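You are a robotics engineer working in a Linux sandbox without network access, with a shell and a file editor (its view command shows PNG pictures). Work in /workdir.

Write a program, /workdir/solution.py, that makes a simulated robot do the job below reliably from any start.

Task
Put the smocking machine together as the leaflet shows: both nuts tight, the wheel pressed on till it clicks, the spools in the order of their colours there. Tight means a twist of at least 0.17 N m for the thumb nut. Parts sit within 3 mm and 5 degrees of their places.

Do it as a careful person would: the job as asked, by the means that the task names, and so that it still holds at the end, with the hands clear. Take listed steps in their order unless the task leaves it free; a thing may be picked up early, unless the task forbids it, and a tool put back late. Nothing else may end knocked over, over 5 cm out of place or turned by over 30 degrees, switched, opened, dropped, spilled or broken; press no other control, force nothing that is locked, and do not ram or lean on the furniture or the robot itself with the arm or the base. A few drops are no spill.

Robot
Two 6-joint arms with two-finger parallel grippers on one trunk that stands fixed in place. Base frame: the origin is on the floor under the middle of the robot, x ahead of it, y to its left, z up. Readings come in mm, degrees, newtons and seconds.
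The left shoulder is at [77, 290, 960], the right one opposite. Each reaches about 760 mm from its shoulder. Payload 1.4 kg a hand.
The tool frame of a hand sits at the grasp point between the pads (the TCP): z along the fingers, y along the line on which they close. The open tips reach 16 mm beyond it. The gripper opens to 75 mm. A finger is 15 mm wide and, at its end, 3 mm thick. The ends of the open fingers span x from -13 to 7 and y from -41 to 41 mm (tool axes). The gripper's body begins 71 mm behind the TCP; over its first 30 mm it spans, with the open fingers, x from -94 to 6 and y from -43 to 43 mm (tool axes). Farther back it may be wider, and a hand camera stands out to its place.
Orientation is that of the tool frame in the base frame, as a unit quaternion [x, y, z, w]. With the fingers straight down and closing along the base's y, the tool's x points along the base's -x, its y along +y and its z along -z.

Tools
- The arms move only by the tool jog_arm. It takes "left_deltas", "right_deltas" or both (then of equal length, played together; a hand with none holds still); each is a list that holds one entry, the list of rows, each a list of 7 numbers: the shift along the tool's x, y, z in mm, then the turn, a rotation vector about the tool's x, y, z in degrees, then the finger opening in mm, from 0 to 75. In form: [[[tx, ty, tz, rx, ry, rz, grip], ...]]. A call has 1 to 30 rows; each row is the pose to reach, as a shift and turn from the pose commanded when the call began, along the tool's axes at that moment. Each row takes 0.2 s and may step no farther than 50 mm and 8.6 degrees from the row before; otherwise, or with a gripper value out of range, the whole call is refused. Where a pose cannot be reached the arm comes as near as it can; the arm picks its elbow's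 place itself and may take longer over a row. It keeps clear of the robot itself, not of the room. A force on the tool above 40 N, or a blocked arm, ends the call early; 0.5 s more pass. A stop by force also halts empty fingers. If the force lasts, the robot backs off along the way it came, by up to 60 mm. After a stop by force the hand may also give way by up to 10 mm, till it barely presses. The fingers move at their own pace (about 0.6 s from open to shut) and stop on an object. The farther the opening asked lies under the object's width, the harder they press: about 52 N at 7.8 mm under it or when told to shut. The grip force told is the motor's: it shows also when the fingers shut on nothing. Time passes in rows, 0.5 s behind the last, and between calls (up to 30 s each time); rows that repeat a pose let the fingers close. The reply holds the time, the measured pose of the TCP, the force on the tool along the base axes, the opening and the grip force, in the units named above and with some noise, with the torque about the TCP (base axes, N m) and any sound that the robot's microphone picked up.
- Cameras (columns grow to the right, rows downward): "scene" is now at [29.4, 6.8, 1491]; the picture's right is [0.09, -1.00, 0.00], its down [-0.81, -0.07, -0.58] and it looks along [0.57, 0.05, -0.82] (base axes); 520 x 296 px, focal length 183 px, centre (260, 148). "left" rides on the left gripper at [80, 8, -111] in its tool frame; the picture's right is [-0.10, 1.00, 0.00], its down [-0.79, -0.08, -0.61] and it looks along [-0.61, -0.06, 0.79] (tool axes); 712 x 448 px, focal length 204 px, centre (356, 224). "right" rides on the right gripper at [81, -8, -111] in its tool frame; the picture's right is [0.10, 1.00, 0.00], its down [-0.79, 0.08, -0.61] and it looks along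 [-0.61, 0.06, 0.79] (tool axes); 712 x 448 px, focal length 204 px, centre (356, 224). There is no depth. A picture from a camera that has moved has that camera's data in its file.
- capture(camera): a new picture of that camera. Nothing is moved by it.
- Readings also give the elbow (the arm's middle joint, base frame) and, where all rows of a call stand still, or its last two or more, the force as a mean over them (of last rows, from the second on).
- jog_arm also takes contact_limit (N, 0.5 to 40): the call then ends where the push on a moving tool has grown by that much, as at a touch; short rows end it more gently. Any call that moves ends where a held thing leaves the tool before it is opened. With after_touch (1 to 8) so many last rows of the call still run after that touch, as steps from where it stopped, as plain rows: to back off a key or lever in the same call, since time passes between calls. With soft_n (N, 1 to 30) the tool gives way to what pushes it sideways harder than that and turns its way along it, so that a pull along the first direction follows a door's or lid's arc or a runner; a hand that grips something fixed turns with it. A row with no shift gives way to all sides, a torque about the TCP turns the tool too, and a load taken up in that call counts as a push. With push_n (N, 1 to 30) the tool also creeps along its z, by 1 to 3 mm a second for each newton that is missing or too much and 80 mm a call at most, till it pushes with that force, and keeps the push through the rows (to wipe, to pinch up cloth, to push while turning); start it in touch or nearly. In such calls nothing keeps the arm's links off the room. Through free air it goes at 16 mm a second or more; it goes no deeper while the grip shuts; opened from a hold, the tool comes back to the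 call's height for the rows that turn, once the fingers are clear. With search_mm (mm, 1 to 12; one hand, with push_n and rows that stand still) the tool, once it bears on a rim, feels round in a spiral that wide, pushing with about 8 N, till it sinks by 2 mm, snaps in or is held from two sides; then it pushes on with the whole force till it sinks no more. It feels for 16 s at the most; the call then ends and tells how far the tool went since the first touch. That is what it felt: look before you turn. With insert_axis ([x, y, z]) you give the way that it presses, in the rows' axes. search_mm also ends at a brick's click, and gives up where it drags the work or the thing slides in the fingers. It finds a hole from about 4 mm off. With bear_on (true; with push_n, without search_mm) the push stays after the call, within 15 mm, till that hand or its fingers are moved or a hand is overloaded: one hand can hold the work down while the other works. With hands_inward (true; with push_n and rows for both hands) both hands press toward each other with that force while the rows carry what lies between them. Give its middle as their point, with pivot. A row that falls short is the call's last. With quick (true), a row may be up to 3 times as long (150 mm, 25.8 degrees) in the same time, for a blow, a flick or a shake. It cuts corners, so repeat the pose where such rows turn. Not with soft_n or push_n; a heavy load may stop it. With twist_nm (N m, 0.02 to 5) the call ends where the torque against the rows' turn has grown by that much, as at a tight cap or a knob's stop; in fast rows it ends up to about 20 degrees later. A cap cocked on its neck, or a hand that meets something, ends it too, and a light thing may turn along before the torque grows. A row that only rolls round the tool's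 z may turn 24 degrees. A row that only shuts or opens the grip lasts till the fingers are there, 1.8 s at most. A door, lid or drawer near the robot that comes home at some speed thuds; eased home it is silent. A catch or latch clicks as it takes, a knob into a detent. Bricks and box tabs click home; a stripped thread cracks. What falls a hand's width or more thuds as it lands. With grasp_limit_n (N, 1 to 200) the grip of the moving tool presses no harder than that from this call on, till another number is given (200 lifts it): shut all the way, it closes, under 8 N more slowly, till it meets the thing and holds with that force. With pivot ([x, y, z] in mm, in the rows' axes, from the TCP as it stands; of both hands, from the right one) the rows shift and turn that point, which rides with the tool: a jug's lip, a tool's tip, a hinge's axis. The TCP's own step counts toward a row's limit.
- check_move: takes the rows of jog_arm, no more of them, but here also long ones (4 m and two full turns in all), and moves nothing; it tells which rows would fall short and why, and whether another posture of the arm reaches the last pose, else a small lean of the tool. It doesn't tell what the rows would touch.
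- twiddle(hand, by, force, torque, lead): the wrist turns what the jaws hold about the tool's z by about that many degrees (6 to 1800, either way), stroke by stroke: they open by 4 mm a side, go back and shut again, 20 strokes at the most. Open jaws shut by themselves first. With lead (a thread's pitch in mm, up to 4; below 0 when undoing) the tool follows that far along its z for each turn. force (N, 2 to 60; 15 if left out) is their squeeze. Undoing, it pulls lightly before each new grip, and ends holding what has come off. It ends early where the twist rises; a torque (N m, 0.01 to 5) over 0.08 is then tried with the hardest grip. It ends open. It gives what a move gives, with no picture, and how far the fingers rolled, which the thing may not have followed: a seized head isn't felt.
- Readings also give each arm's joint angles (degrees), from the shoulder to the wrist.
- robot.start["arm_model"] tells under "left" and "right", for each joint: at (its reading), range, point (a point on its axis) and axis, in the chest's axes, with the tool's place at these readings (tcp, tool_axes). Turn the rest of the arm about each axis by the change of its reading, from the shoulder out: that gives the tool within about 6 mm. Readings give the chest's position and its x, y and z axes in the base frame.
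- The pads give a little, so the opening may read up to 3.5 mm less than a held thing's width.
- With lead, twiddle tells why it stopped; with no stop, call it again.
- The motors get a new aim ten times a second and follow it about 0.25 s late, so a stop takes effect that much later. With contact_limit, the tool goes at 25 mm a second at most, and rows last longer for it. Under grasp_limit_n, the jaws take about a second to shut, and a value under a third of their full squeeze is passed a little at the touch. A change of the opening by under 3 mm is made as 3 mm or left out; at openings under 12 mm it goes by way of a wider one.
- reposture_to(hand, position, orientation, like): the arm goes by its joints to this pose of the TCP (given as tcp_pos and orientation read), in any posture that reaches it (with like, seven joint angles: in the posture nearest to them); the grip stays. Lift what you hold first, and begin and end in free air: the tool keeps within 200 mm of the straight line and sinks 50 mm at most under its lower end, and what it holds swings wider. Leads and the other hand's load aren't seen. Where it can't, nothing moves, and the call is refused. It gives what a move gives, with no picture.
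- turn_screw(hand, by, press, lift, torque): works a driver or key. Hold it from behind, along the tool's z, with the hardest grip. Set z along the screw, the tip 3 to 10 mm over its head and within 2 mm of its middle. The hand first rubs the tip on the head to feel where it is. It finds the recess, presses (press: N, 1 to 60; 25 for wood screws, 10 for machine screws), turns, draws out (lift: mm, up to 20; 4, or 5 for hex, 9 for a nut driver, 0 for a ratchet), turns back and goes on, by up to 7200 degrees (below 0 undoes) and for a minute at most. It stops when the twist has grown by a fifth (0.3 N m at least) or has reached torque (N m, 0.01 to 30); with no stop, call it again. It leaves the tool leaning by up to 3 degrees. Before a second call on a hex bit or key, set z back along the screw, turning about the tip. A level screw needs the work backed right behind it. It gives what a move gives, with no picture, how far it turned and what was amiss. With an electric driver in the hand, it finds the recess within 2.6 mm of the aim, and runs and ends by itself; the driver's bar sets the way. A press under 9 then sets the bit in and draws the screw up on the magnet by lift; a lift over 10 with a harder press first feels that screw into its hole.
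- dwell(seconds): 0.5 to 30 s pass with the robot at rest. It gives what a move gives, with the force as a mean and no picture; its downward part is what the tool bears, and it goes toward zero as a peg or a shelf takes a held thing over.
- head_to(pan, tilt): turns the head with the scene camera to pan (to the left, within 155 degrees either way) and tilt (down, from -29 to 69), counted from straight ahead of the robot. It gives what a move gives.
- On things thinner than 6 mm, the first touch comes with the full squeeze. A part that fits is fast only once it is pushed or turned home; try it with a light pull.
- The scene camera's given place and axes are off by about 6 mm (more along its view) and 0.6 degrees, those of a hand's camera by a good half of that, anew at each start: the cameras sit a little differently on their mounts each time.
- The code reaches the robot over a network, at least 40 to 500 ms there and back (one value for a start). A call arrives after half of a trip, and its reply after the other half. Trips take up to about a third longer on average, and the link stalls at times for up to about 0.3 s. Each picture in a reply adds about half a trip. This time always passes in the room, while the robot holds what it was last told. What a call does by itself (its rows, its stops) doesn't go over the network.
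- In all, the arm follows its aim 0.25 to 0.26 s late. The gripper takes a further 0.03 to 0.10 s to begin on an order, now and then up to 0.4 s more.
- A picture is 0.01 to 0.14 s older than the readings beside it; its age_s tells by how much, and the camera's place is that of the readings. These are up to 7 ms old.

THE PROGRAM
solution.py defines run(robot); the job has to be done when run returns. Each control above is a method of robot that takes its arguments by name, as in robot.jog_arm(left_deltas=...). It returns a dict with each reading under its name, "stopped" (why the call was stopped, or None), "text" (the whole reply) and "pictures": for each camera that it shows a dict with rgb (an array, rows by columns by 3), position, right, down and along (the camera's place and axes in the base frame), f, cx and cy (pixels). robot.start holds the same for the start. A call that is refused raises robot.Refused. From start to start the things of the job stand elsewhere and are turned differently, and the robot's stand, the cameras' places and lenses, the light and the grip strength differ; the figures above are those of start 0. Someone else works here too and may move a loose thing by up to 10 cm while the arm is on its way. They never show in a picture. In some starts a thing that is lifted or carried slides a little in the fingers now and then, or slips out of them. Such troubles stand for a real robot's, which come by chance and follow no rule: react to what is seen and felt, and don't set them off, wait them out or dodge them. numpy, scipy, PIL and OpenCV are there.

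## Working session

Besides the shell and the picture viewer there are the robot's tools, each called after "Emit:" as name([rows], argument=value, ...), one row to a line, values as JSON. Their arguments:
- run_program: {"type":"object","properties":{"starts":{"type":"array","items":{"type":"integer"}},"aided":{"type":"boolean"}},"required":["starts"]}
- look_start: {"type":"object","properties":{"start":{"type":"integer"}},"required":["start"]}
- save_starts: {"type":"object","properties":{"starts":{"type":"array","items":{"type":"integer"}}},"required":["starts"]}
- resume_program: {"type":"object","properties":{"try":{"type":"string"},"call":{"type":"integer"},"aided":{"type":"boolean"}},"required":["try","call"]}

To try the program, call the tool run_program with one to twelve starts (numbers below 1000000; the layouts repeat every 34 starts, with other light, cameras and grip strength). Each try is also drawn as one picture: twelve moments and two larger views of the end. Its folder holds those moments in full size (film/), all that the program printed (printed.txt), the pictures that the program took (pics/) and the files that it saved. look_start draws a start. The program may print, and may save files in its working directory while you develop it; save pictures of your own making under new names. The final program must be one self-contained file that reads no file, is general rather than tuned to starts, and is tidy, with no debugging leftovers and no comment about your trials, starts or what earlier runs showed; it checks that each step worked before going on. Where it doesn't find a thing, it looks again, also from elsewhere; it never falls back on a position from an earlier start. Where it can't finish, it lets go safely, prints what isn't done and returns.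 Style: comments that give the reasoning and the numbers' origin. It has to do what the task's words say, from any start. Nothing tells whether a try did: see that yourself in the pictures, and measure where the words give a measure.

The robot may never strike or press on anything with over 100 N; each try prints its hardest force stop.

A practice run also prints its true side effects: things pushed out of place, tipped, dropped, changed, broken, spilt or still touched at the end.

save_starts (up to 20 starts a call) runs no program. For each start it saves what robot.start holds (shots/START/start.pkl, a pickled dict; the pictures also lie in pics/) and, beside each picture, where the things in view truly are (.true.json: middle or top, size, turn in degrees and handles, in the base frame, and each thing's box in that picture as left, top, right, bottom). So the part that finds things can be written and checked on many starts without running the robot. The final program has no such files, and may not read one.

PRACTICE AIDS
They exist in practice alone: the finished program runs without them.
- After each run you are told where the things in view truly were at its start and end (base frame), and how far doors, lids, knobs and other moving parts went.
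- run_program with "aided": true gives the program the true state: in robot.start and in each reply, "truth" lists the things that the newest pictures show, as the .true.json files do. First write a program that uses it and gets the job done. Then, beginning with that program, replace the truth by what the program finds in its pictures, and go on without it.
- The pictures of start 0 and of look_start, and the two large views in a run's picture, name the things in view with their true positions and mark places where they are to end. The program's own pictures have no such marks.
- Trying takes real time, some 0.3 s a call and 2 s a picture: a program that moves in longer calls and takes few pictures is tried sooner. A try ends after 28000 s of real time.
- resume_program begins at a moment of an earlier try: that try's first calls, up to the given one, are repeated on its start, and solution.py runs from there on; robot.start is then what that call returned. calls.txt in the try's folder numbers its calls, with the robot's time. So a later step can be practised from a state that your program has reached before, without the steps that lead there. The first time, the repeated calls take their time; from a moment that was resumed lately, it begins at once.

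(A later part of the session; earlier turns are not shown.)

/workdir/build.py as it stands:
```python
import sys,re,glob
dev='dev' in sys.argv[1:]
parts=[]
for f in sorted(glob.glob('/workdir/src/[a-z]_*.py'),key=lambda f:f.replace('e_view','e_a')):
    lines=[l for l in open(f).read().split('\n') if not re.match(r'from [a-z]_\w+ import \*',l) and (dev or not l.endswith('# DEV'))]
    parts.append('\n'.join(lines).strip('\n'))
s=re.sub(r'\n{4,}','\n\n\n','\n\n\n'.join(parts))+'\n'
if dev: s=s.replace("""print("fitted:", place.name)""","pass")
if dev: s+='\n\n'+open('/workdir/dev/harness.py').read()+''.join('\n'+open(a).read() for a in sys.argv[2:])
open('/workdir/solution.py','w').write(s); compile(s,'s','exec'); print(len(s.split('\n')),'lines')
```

Emit:
run_program(starts=[344,345,346,347,348,351,328], aided=true)

```text
start 344: the program ran to its end; ended at 602 s after 314 calls; force stops 0; side effects: none; picture: runs/038_start344/film.png
truly, at the start (base frame, mm): slotted cheek middle [560.0, 185.0, 793.0], turned -90.0 degrees; bearing block middle [357.0, 290.0, 756.0], turned -54.0 degrees; top strap middle [330.0, 158.0, 753.0], turned -13.0 degrees; slotted cheek middle [560.0, 115.0, 793.0], turned -90.0 degrees; bearing block middle [365.0, 247.0, 756.0], turned 163.0 degrees; top strap middle [451.0, 41.0, 753.0], turned -73.0 degrees; drive roller middle [510.0, -360.0, 767.0], turned 180.0 degrees; top roller middle [580.0, -350.0, 767.0], turned 180.0 degrees; gathering spool middle [377.0, 36.0, 764.0], turned -20.0 degrees; gathering spool middle [490.0, 331.0, 751.0], turned -1.0 degrees; gathering spool middle [587.0, 64.0, 764.0], turned 154.0 degrees; gathering spool middle [489.0, 202.0, 764.0], turned -89.0 degrees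; gathering spool middle [380.0, 150.0, 764.0], turned -90.0 degrees; thumb nut middle [401.0, -237.0, 756.0], turned -176.0 degrees; thumb nut middle [625.0, -343.0, 756.0], turned 66.0 degrees; hand wheel middle [386.0, -420.0, 773.0], turned 180.0 degrees
truly, at the end (base frame, mm): slotted cheek middle [535.0, -15.0, 795.0], turned -90.0 degrees; bearing block middle [535.0, -15.0, 800.0], turned -90.0 degrees; top strap middle [534.0, -15.0, 824.0], turned -90.0 degrees; slotted cheek middle [535.0, -185.0, 795.0], turned -90.0 degrees; bearing block middle [534.0, -185.0, 800.0], turned 90.0 degrees; top strap middle [534.0, -185.0, 824.0], turned -90.0 degrees; drive roller middle [534.0, -109.0, 787.0], turned 0.0 degrees; top roller middle [535.0, -100.0, 813.0], turned 180.0 degrees; gathering spool middle [377.0, 36.0, 764.0], turned -20.0 degrees; gathering spool middle [490.0, 331.0, 751.0], turned -1.0 degrees; gathering spool middle [587.0, 64.0, 764.0], turned 154.0 degrees; gathering spool middle [489.0, 202.0, 764.0], turned -89.0 degrees; gathering spool middle [380.0, 150.0, 764.0], turned -90.0 degrees; thumb nut middle [401.0, -237.0, 756.0], turned -176.0 degrees; thumb nut middle [625.0, -343.0, 756.0], turned 66.0 degrees; hand wheel middle [386.0, -420.0, 773.0], turned 180.0 degrees
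the machine is put together
clock 602 calls 314 real 879 cpu 143

start 345: the program ran to its end; ended at 551 s after 283 calls; force stops 0; side effects: none; picture: runs/038_start345/film.png
truly, at the start (base frame, mm): slotted cheek middle [460.0, 285.0, 793.0], turned -90.0 degrees; bearing block middle [391.0, 482.0, 747.0], turned -169.0 degrees; top strap middle [228.0, 280.0, 753.0], turned 115.0 degrees; slotted cheek middle [460.0, 215.0, 793.0], turned -90.0 degrees; bearing block middle [382.0, 428.0, 747.0], turned -91.0 degrees; top strap middle [392.0, 151.0, 753.0], turned 19.0 degrees; drive roller middle [410.0, -260.0, 767.0], turned 180.0 degrees; top roller middle [480.0, -250.0, 767.0], turned 180.0 degrees; gathering spool middle [487.0, 130.0, 764.0], turned 111.0 degrees; gathering spool middle [324.0, 288.0, 764.0], turned 104.0 degrees; gathering spool middle [334.0, 142.0, 764.0], turned -57.0 degrees; gathering spool middle [357.0, 350.0, 764.0], turned -79.0 degrees; gathering spool middle [443.0, 357.0, 764.0], turned 107.0 degrees; thumb nut middle [357.0, -157.0, 756.0], turned 102.0 degrees; thumb nut middle [221.0, -21.0, 756.0], turned -161.0 degrees; hand wheel middle [287.0, -320.0, 773.0], turned 180.0 degrees
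truly, at the end (base frame, mm): slotted cheek middle [435.0, 85.0, 795.0], turned -90.0 degrees; bearing block middle [435.0, 86.0, 800.0], turned 90.0 degrees; top strap middle [436.0, 85.0, 824.0], turned 90.0 degrees; slotted cheek middle [435.0, -85.0, 795.0], turned -90.0 degrees; bearing block middle [434.0, -85.0, 800.0], turned -90.0 degrees; top strap middle [434.0, -85.0, 824.0], turned 90.0 degrees; drive roller middle [435.0, -9.0, 787.0], turned 179.0 degrees; top roller middle [435.0, 0.0, 813.0], turned 0.0 degrees; gathering spool middle [487.0, 130.0, 764.0], turned 111.0 degrees; gathering spool middle [324.0, 288.0, 764.0], turned 104.0 degrees; gathering spool middle [334.0, 142.0, 764.0], turned -57.0 degrees; gathering spool middle [357.0, 350.0, 764.0], turned -79.0 degrees; gathering spool middle [443.0, 357.0, 764.0], turned 107.0 degrees; thumb nut middle [357.0, -157.0, 756.0], turned 102.0 degrees; thumb nut middle [221.0, -21.0, 756.0], turned -161.0 degrees; hand wheel middle [287.0, -320.0, 773.0], turned 180.0 degrees
the machine is put together
clock 551 calls 283 real 761 cpu 89

start 346: the program ran to its end; ended at 912 s after 427 calls; force stops 0; side effects: none; picture: runs/038_start346/film.png
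truly, at the start (base frame, mm): slotted cheek middle [510.0, 235.0, 793.0], turned -90.0 degrees; bearing block middle [515.0, 372.0, 747.0], turned 74.0 degrees; top strap middle [311.0, -11.0, 753.0], turned 151.0 degrees; slotted cheek middle [510.0, 165.0, 793.0], turned -90.0 degrees; bearing block middle [486.0, 320.0, 756.0], turned 2.0 degrees; top strap middle [410.0, 110.0, 753.0], turned -90.0 degrees; drive roller middle [460.0, -310.0, 767.0], turned 180.0 degrees; top roller middle [530.0, -300.0, 767.0], turned 180.0 degrees; gathering spool middle [330.0, 150.0, 764.0], turned -90.0 degrees; gathering spool middle [362.0, 303.0, 764.0], turned -113.0 degrees; gathering spool middle [475.0, 108.0, 764.0], turned 123.0 degrees; gathering spool middle [376.0, 378.0, 751.0], turned -175.0 degrees; gathering spool middle [364.0, 406.0, 755.0], turned -111.0 degrees; thumb nut middle [355.0, -114.0, 756.0], turned 168.0 degrees; thumb nut middle [292.0, -71.0, 756.0], turned 113.0 degrees; hand wheel middle [336.0, -370.0, 773.0], turned 180.0 degrees
truly, at the end (base frame, mm): slotted cheek middle [485.0, 35.0, 795.0], turned -90.0 degrees; bearing block middle [485.0, 36.0, 800.0], turned 90.0 degrees; top strap middle [485.0, -135.0, 824.0], turned 90.0 degrees; slotted cheek middle [485.0, -135.0, 795.0], turned -90.0 degrees; bearing block middle [485.0, -135.0, 800.0], turned 90.0 degrees; top strap middle [485.0, 35.0, 824.0], turned -90.0 degrees; drive roller middle [485.0, -59.0, 787.0], turned -180.0 degrees; top roller middle [485.0, -50.0, 813.0], turned -180.0 degrees; gathering spool middle [330.0, 150.0, 764.0], turned -90.0 degrees; gathering spool middle [362.0, 303.0, 764.0], turned -113.0 degrees; gathering spool middle [475.0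, 108.0, 764.0], turned 123.0 degrees; gathering spool middle [376.0, 378.0, 751.0], turned -175.0 degrees; gathering spool middle [364.0, 406.0, 755.0], turned -111.0 degrees; thumb nut middle [355.0, -114.0, 756.0], turned 168.0 degrees; thumb nut middle [292.0, -71.0, 756.0], turned 113.0 degrees; hand wheel middle [337.0, -370.0, 773.0], turned 180.0 degrees
right top strap: the top strap does not go in
right top strap: row 6 (row 6: joint 4 at its end (1 is at the shoulder); short by 3.0 mm and 1.0 degrees)
the machine is put together
clock 912 calls 427 real 1245 cpu 144

start 347: the program ran to its end; ended at 607 s after 296 calls; force stops 0; side effects: none; picture: runs/038_start347/film.png
truly, at the start (base frame, mm): slotted cheek middle [510.0, 185.0, 793.0], turned -90.0 degrees; bearing block middle [389.0, 179.0, 756.0], turned -164.0 degrees; top strap middle [255.0, 134.0, 744.0], turned -17.0 degrees; slotted cheek middle [510.0, 115.0, 793.0], turned -90.0 degrees; bearing block middle [510.0, 270.0, 756.0], turned 30.0 degrees; top strap middle [373.0, 61.0, 753.0], turned -20.0 degrees; drive roller middle [460.0, -360.0, 767.0], turned 180.0 degrees; top roller middle [530.0, -350.0, 767.0], turned 180.0 degrees; gathering spool middle [510.0, 34.0, 764.0], turned 101.0 degrees; gathering spool middle [384.0, 280.0, 764.0], turned 41.0 degrees; gathering spool middle [330.0, 50.0, 764.0], turned -90.0 degrees; gathering spool middle [306.0, 203.0, 764.0], turned -90.0 degrees; gathering spool middle [410.0, 222.0, 764.0], turned -76.0 degrees; thumb nut middle [360.0, -255.0, 756.0], turned -135.0 degrees; thumb nut middle [313.0, -181.0, 756.0], turned -173.0 degrees; hand wheel middle [336.0, -420.0, 773.0], turned 180.0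 degrees
truly, at the end (base frame, mm): slotted cheek middle [485.0, -15.0, 795.0], turned -90.0 degrees; bearing block middle [485.0, -185.0, 800.0], turned 90.0 degrees; top strap middle [484.0, -15.0, 824.0], turned -90.0 degrees; slotted cheek middle [485.0, -185.0, 795.0], turned -90.0 degrees; bearing block middle [485.0, -14.0, 800.0], turned 90.0 degrees; top strap middle [484.0, -186.0, 824.0], turned -90.0 degrees; drive roller middle [485.0, -109.0, 787.0], turned 179.0 degrees; top roller middle [484.0, -100.0, 813.0], turned 0.0 degrees; gathering spool middle [510.0, 34.0, 764.0], turned 101.0 degrees; gathering spool middle [384.0, 280.0, 764.0], turned 41.0 degrees; gathering spool middle [330.0, 50.0, 764.0], turned -90.0 degrees; gathering spool middle [306.0, 203.0, 764.0], turned -90.0 degrees; gathering spool middle [410.0, 222.0, 764.0], turned -76.0 degrees; thumb nut middle [360.0, -255.0, 756.0], turned -135.0 degrees; thumb nut middle [313.0, -181.0, 756.0], turned -173.0 degrees; hand wheel middle [336.0, -420.0, 773.0], turned 180.0 degrees
the machine is put together
clock 607 calls 296 real 820 cpu 98

start 348: the program ran to its end; ended at 630 s after 312 calls; force stops 0; side effects: none; picture: runs/038_start348/film.png
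truly, at the start (base frame, mm): slotted cheek middle [510.0, 335.0, 793.0], turned -90.0 degrees; bearing block middle [439.0, 366.0, 756.0], turned 2.0 degrees; top strap middle [299.0, 105.0, 753.0], turned -146.0 degrees; slotted cheek middle [510.0, 265.0, 793.0], turned -90.0 degrees; bearing block middle [366.0, 342.0, 756.0], turned 149.0 degrees; top strap middle [350.0, -8.0, 753.0], turned -76.0 degrees; drive roller middle [460.0, -210.0, 767.0], turned 180.0 degrees; top roller middle [530.0, -200.0, 767.0], turned 180.0 degrees; gathering spool middle [521.0, 185.0, 764.0], turned -35.0 degrees; gathering spool middle [450.0, 418.0, 764.0], turned -69.0 degrees; gathering spool middle [330.0, 200.0, 764.0], turned -90.0 degrees; gathering spool middle [304.0, 336.0, 764.0], turned -63.0 degrees; gathering spool middle [389.0, 443.0, 764.0], turned -116.0 degrees; thumb nut middle [358.0, -92.0, 756.0], turned -81.0 degrees; thumb nut middle [262.0, -296.0, 751.0], turned 117.0 degrees; hand wheel middle [336.0, -270.0, 773.0], turned 180.0 degrees
truly, at the end (base frame, mm): slotted cheek middle [485.0, 135.0, 795.0], turned -90.0 degrees; bearing block middle [485.0, 135.0, 800.0], turned -90.0 degrees; top strap middle [485.0, 135.0, 824.0], turned -90.0 degrees; slotted cheek middle [485.0, -35.0, 795.0], turned -90.0 degrees; bearing block middle [485.0, -34.0, 800.0], turned 90.0 degrees; top strap middle [485.0, -35.0, 824.0], turned -90.0 degrees; drive roller middle [485.0, 40.0, 787.0], turned 180.0 degrees; top roller middle [484.0, 50.0, 813.0], turned 0.0 degrees; gathering spool middle [521.0, 185.0, 764.0], turned -35.0 degrees; gathering spool middle [450.0, 418.0, 764.0], turned -69.0 degrees; gathering spool middle [330.0, 200.0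, 764.0], turned -90.0 degrees; gathering spool middle [304.0, 336.0, 764.0], turned -63.0 degrees; gathering spool middle [389.0, 443.0, 764.0], turned -116.0 degrees; thumb nut middle [358.0, -92.0, 756.0], turned -81.0 degrees; thumb nut middle [261.0, -296.0, 750.0], turned 118.0 degrees; hand wheel middle [336.0, -270.0, 773.0], turned 180.0 degrees
the machine is put together
clock 630 calls 312 real 945 cpu 134

start 351: the program ran to its end; ended at 608 s after 301 calls; force stops 0; side effects: none; picture: runs/038_start351/film.png
truly, at the start (base frame, mm): slotted cheek middle [510.0, 285.0, 793.0], turned -90.0 degrees; bearing block middle [422.0, 475.0, 747.0], turned 132.0 degrees; top strap middle [295.0, -33.0, 753.0], turned 97.0 degrees; slotted cheek middle [510.0, 215.0, 793.0], turned -90.0 degrees; bearing block middle [369.0, 295.0, 756.0], turned 151.0 degrees; top strap middle [466.0, 143.0, 753.0], turned -13.0 degrees; drive roller middle [460.0, -260.0, 767.0], turned 180.0 degrees; top roller middle [530.0, -250.0, 767.0], turned 180.0 degrees; gathering spool middle [447.0, 207.0, 764.0], turned 149.0 degrees; gathering spool middle [347.0, 421.0, 751.0], turned -2.0 degrees; gathering spool middle [376.0, 208.0, 764.0], turned 2.0 degrees; gathering spool middle [411.0, 366.0, 764.0], turned -41.0 degrees; gathering spool middle [310.0, 271.0, 764.0], turned 77.0 degrees; thumb nut middle [332.0, -72.0, 756.0], turned 18.0 degrees; thumb nut middle [277.0, -140.0, 756.0], turned -29.0 degrees; hand wheel middle [337.0, -320.0, 773.0], turned 180.0 degrees
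truly, at the end (base frame, mm): slotted cheek middle [485.0, 85.0, 795.0], turned -90.0 degrees; bearing block middle [484.0, 85.0, 800.0], turned 90.0 degrees; top strap middle [484.0, -86.0, 824.0], turned 90.0 degrees; slotted cheek middle [485.0, -85.0, 795.0], turned -90.0 degrees; bearing block middle [485.0, -85.0, 800.0], turned 90.0 degrees; top strap middle [485.0, 85.0, 824.0], turned 90.0 degrees; drive roller middle [484.0, -10.0, 787.0], turned 0.0 degrees; top roller middle [485.0, 0.0, 813.0], turned 0.0 degrees; gathering spool middle [447.0, 207.0, 764.0], turned 150.0 degrees; gathering spool middle [347.0, 421.0, 751.0], turned -2.0 degrees; gathering spool middle [376.0, 208.0, 764.0], turned 2.0 degrees; gathering spool middle [411.0, 366.0, 764.0], turned -41.0 degrees; gathering spool middle [310.0, 271.0, 764.0], turned 77.0 degrees; thumb nut middle [332.0, -72.0, 756.0], turned 18.0 degrees; thumb nut middle [277.0, -140.0, 756.0], turned -28.0 degrees; hand wheel middle [337.0, -320.0, 773.0], turned 180.0 degrees
the machine is put together
clock 608 calls 301 real 811 cpu 105

start 328: the program ran to its end; ended at 647 s after 316 calls; force stops 0; side effects: none; picture: runs/038_start328/film.png
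truly, at the start (base frame, mm): slotted cheek middle [510.0, 285.0, 793.0], turned -90.0 degrees; bearing block middle [322.0, 391.0, 756.0], turned 163.0 degrees; top strap middle [315.0, 126.0, 753.0], turned -3.0 degrees; slotted cheek middle [510.0, 215.0, 793.0], turned -90.0 degrees; bearing block middle [406.0, 465.0, 747.0], turned -120.0 degrees; top strap middle [330.0, -77.0, 753.0], turned -8.0 degrees; drive roller middle [460.0, -260.0, 767.0], turned 180.0 degrees; top roller middle [530.0, -250.0, 767.0], turned 180.0 degrees; gathering spool middle [330.0, 200.0, 764.0], turned -90.0 degrees; gathering spool middle [515.0, 383.0, 764.0], turned -25.0 degrees; gathering spool middle [456.0, 150.0, 764.0], turned 117.0 degrees; gathering spool middle [419.0, 391.0, 764.0], turned 15.0 degrees; gathering spool middle [518.0, 333.0, 764.0], turned 66.0 degrees; thumb nut middle [381.0, -189.0, 756.0], turned 58.0 degrees; thumb nut middle [289.0, -61.0, 756.0], turned -172.0 degrees; hand wheel middle [337.0, -320.0, 773.0], turned 180.0 degrees
truly, at the end (base frame, mm): slotted cheek middle [485.0, 85.0, 795.0], turned -90.0 degrees; bearing block middle [485.0, -85.0, 800.0], turned 90.0 degrees; top strap middle [485.0, 85.0, 824.0], turned 90.0 degrees; slotted cheek middle [485.0, -85.0, 795.0], turned -90.0 degrees; bearing block middle [485.0, 85.0, 800.0], turned -90.0 degrees; top strap middle [485.0, -85.0, 824.0], turned -90.0 degrees; drive roller middle [484.0, -11.0, 787.0], turned 180.0 degrees; top roller middle [485.0, 0.0, 813.0], turned -180.0 degrees; gathering spool middle [330.0, 200.0, 764.0], turned -90.0 degrees; gathering spool middle [515.0, 383.0, 764.0], turned -25.0 degrees; gathering spool middle [456.0, 150.0,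 764.0], turned 117.0 degrees; gathering spool middle [419.0, 391.0, 764.0], turned 15.0 degrees; gathering spool middle [518.0, 333.0, 764.0], turned 66.0 degrees; thumb nut middle [381.0, -189.0, 756.0], turned 58.0 degrees; thumb nut middle [289.0, -61.0, 756.0], turned -172.0 degrees; hand wheel middle [337.0, -320.0, 773.0], turned 180.0 degrees
the machine is put together
clock 647 calls 316 real 965 cpu 128
```

```bash
cd /workdir; ls; export OMP_NUM_THREADS=1; python build.py; wc -l solution.py; grep -nE "DEV|trace" solution.py | head; grep -nE "rim|dragged|room|hold" runs/038_start346/trace.txt | tail -50
```

```text
__pycache__
build.py
dev
explib.py
kin.py
old
pics
runs
shots
solution.py
src
start0
tab.py
v.py
2799 lines
2798 solution.py
467:  rim 7.7 [0.55 0.08 0.  ] 8.4 [-7.5 -3.2  7.4] [-2.19 -0.39  0.  ] 0.0
469:  dragged [0. 0. 0.]
472:  hold 0.44 63 [ 0.1  0.1  0.  -0.   0.1  0.1] 13.6 [6.3 2.2 0.5] #329 T(0.6 0.2 3.4)
475:  hold 0.46 63 [ 0.1  0.   0.1 -0.   0.1  0. ] 13.6 [-7.1 -3.3  6.6] #331 T(0.9 0.1 3.3)
476:  rim 7.7 [-0.14  0.09  0.  ] 8.4 [-7.1 -3.3  6.6] [-2.23 -0.31  0.  ] 0.0
478:  dragged [0. 0. 0.]
481:  hold 0.49 71 [-0.   0.  -0.2 -0.   0.1  0.1] 13.6 [-4.3 -1.5  0. ] #333 T(1.1 -0.4 3.8)
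484:  hold 0.46 62 [ 0.2 -0.   0.1 -0.   0.2  0.1] 13.6 [-6.8 -2.1  8.6] #335 T(0.8 -0.3 3.4)
485:  rim 7.7 [2.65 0.34 0.  ] 8.1 [-6.8 -2.1  8.6] [-2.24  0.12  0.  ] 0.0
487:  dragged [0. 0. 0.]
490:  hold 0.42 60 [ 0.   0.1 -0.  -0.   0.1  0.1] 13.6 [-1.1 -1.4 -2.9] #337 T(1.7 -0.3 3.6)
493:  hold 0.45 64 [ 0.1  0.1  0.  -0.   0.2  0.1] 13.6 [ 4.5  0.8 13.1] #339 T(1.5 -0.5 3.9)
494:  rim 7.7 [1.89 1.53 0.  ] 10.7 [ 4.5  0.8 13.1] [0.11 1.34 0.  ] 0.0
496:  dragged [0. 0. 0.]
499:  hold 0.43 61 [ 0.1 -0.  -0.1 -0.   0.2  0.1] 13.6 [4.6 2.4 0.6] #341 T(1.6 0.1 3.6)
502:  hold 0.44 63 [ 0.1  0.1  0.1 -0.   0.1  0.1] 13.6 [-6.6 -2.2 10.2] #343 T(0.9 -0.5 3.6)
503:  rim 7.7 [ 2.06 -1.07  0.  ] 11.1 [-6.6 -2.2 10.2] [0.74 0.41 0.  ] 0.0
505:  dragged [0. 0. 0.]
508:  hold 0.45 63 [ 0.1  0.   0.  -0.   0.2  0. ] 13.6 [8.2 2.6 1. ] #345 T(1.0 0.0 3.9)
511:  hold 0.47 62 [ 0.1  0.  -0.  -0.   0.2  0. ] 13.6 [-5.7 -1.8  7.1] #347 T(1.3 -0.0 3.4)
512:  rim 7.7 [-0.72 -0.2   0.  ] 7.3 [-5.7 -1.8  7.1] [-2.62 -0.06  0.  ] 0.0
514:  dragged [0. 0. 0.]
517:  hold 0.50 71 [0.1 0.  0.1 0.  0.2 0. ] 13.6 [-9.8 -3.9 -1.7] #349 T(1.7 -0.1 3.9)
520:  hold 0.50 68 [ 0.2 -0.1  0.1 -0.   0.2  0.1] 13.6 [-7.9 -3.9  5.7] #351 T(0.8 -0.4 4.1)
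521:  rim 7.7 [4.47 0.19 0.  ] 7.2 [-7.9 -3.9  5.7] [-2.91 -0.34  0.  ] 0.0
523:  dragged [0. 0. 0.]
527:  hold 0.55 80 alt 0.72 104 [ 0.3  0.   1.6  0.  -9.8  0.1] SLID [ 0.3  0.   1.6  0.  -9.8  0.1] 13.6 [ 3.1  0.5 -0.7] #354 T(1.1 -0.6 2.4)
528:  room 34.0 16.9 3.3
532:  hold 0.64 92 alt 0.84 125 [ 0.3  0.1  3.3  0.1 -8.3  0. ] SLID [ 0.3  0.1  3.3  0.1 -8.3  0. ] 13.6 [-9.8 -3.7 -0.9] #356 T(1.6 -0.8 -1.2)
538:  hold 0.86 124 [-0.1 -0.   0.3  0.  -0.6 -0. ] 13.6 [-0.5 -0.7  2.7] #362 T(1.0 -0.2 -1.4)
572:  hold 0.91 135 [ 0.1  0.1  0.2  0.   0.1 -0. ] 13.6 [ 1.4 -0.2 -3.6] #385 T(0.0 0.3 -0.4)
575:  hold 0.81 120 [-0.  -0.   0.1 -0.  -0.1 -0. ] 13.6 [-7.9 -3.9 -0.7] #387 T(0.2 -0.3 -0.5)
576:  room 34.0 33.9 3.1
580:  hold 0.88 131 [ 0.1 -0.   0.1  0.   0.1 -0. ] 13.6 [-4.1 -2.2  1. ] #389 T(-0.4 -0.6 -0.3)
584:  hold 0.91 135 [ 0.1 -0.   0.1 -0.   0.1 -0. ] 13.6 [-7.4 -2.6 -0.8] #391 T(-0.0 -0.4 -0.3)
585:  rim 17.5 [0. 0. 0.] 9.9 [-7.4 -2.6 -0.8] [-0.88 -0.17  0.  ] 0.0
588:  hold 0.86 129 [ 0.1 -0.   0.1 -0.   0.1 -0. ] 13.6 [ 0.1  0.3 -2.3] #393 T(-0.1 0.1 0.5)
591:  hold 0.91 124 [ 0.1  0.   0.1 -0.   0.  -0. ] 13.6 [-5.3 -1.5  0.3] #395 T(0.1 -0.5 0.2)
592:  rim 7.7 [0. 0. 0.] 0.6 [-5.3 -1.5  0.3] [-0.99  0.02  0.  ] 0.0
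595:  hold 0.91 124 [ 0.1 -0.   0.1 -0.   0.  -0. ] 13.6 [-2.5 -1.   4.4] #397 T(0.0 -0.5 -0.5)
617:  hold 0.84 112 [ 0.1 -0.   0.4  0.   0.   0. ] 13.6 [-0.2 -0.3 -4.6] #411 T(-0.0 -0.4 -0.1)
620:  hold 0.84 113 [ 0.2 -0.   0.4  0.   0.1  0. ] 13.6 [-6.7  6.2 -0.8] #413 T(-0.8 -0.3 0.3)
621:  room 35.5 35.6 10.5
625:  hold 0.85 116 [0.2 0.  0.3 0.  0.1 0. ] 13.6 [ 1.3 -0.6  1.1] #415 T(-0.3 0.1 0.6)
629:  hold 0.86 113 [ 0.1 -0.1  0.3  0.   0.2  0. ] 13.6 [-0.7  0.9 -2.9] #417 T(-0.7 -0.1 -0.0)
630:  rim 17.5 [0. 0. 0.] 7.6 [-0.7  0.9 -2.9] [-0.43  0.05  0.  ] 0.0
633:  hold 0.83 111 [ 0.1 -0.1  0.4  0.   0.   0. ] 13.6 [ 5.9 -4.7 -1.9] #419 T(0.1 -0.3 -0.0)
636:  hold 0.83 102 [ 0.1 -0.   0.5 -0.  -0.2  0. ] 13.6 [-1.2  1.9 -1.3] #421 T(-0.6 -0.1 0.6)
637:  rim 7.7 [0. 0. 0.] 0.1 [-1.2  1.9 -1.3] [-0.45  0.01  0.  ] 0.0
640:  hold 0.83 102 [ 0.1 -0.   0.4 -0.  -0.1  0. ] 13.6 [-6.8  6.1  2.8] #423 T(-0.8 0.0 0.6)
```

```bash
cd /workdir; export OMP_NUM_THREADS=1; cp -r src old/src12; cp solution.py old/solution_039.py; cp solution.py /tmp/sol_final.py; cd /tmp; timeout 560 python -u /workdir/dev/mock.py 31 3 0.02 2>&1 | tail -15
```

```text
right thumb nut: force
right thumb nut: the right thumb nut is not seen on its stud
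fitted: right thumb nut
fitted: left thumb nut
fitted: hand wheel
spool 1 from the left: the spool is not where it was
fitted: spool 1 from the left
spool 2 from the left: force
spool 2 from the left: the spool is not where it was
fitted: spool 2 from the left
fitted: spool 3 from the left
fitted: spool 4 from the left
fitted: spool 5 from the left
the machine is put together
calls 1101 145s
```

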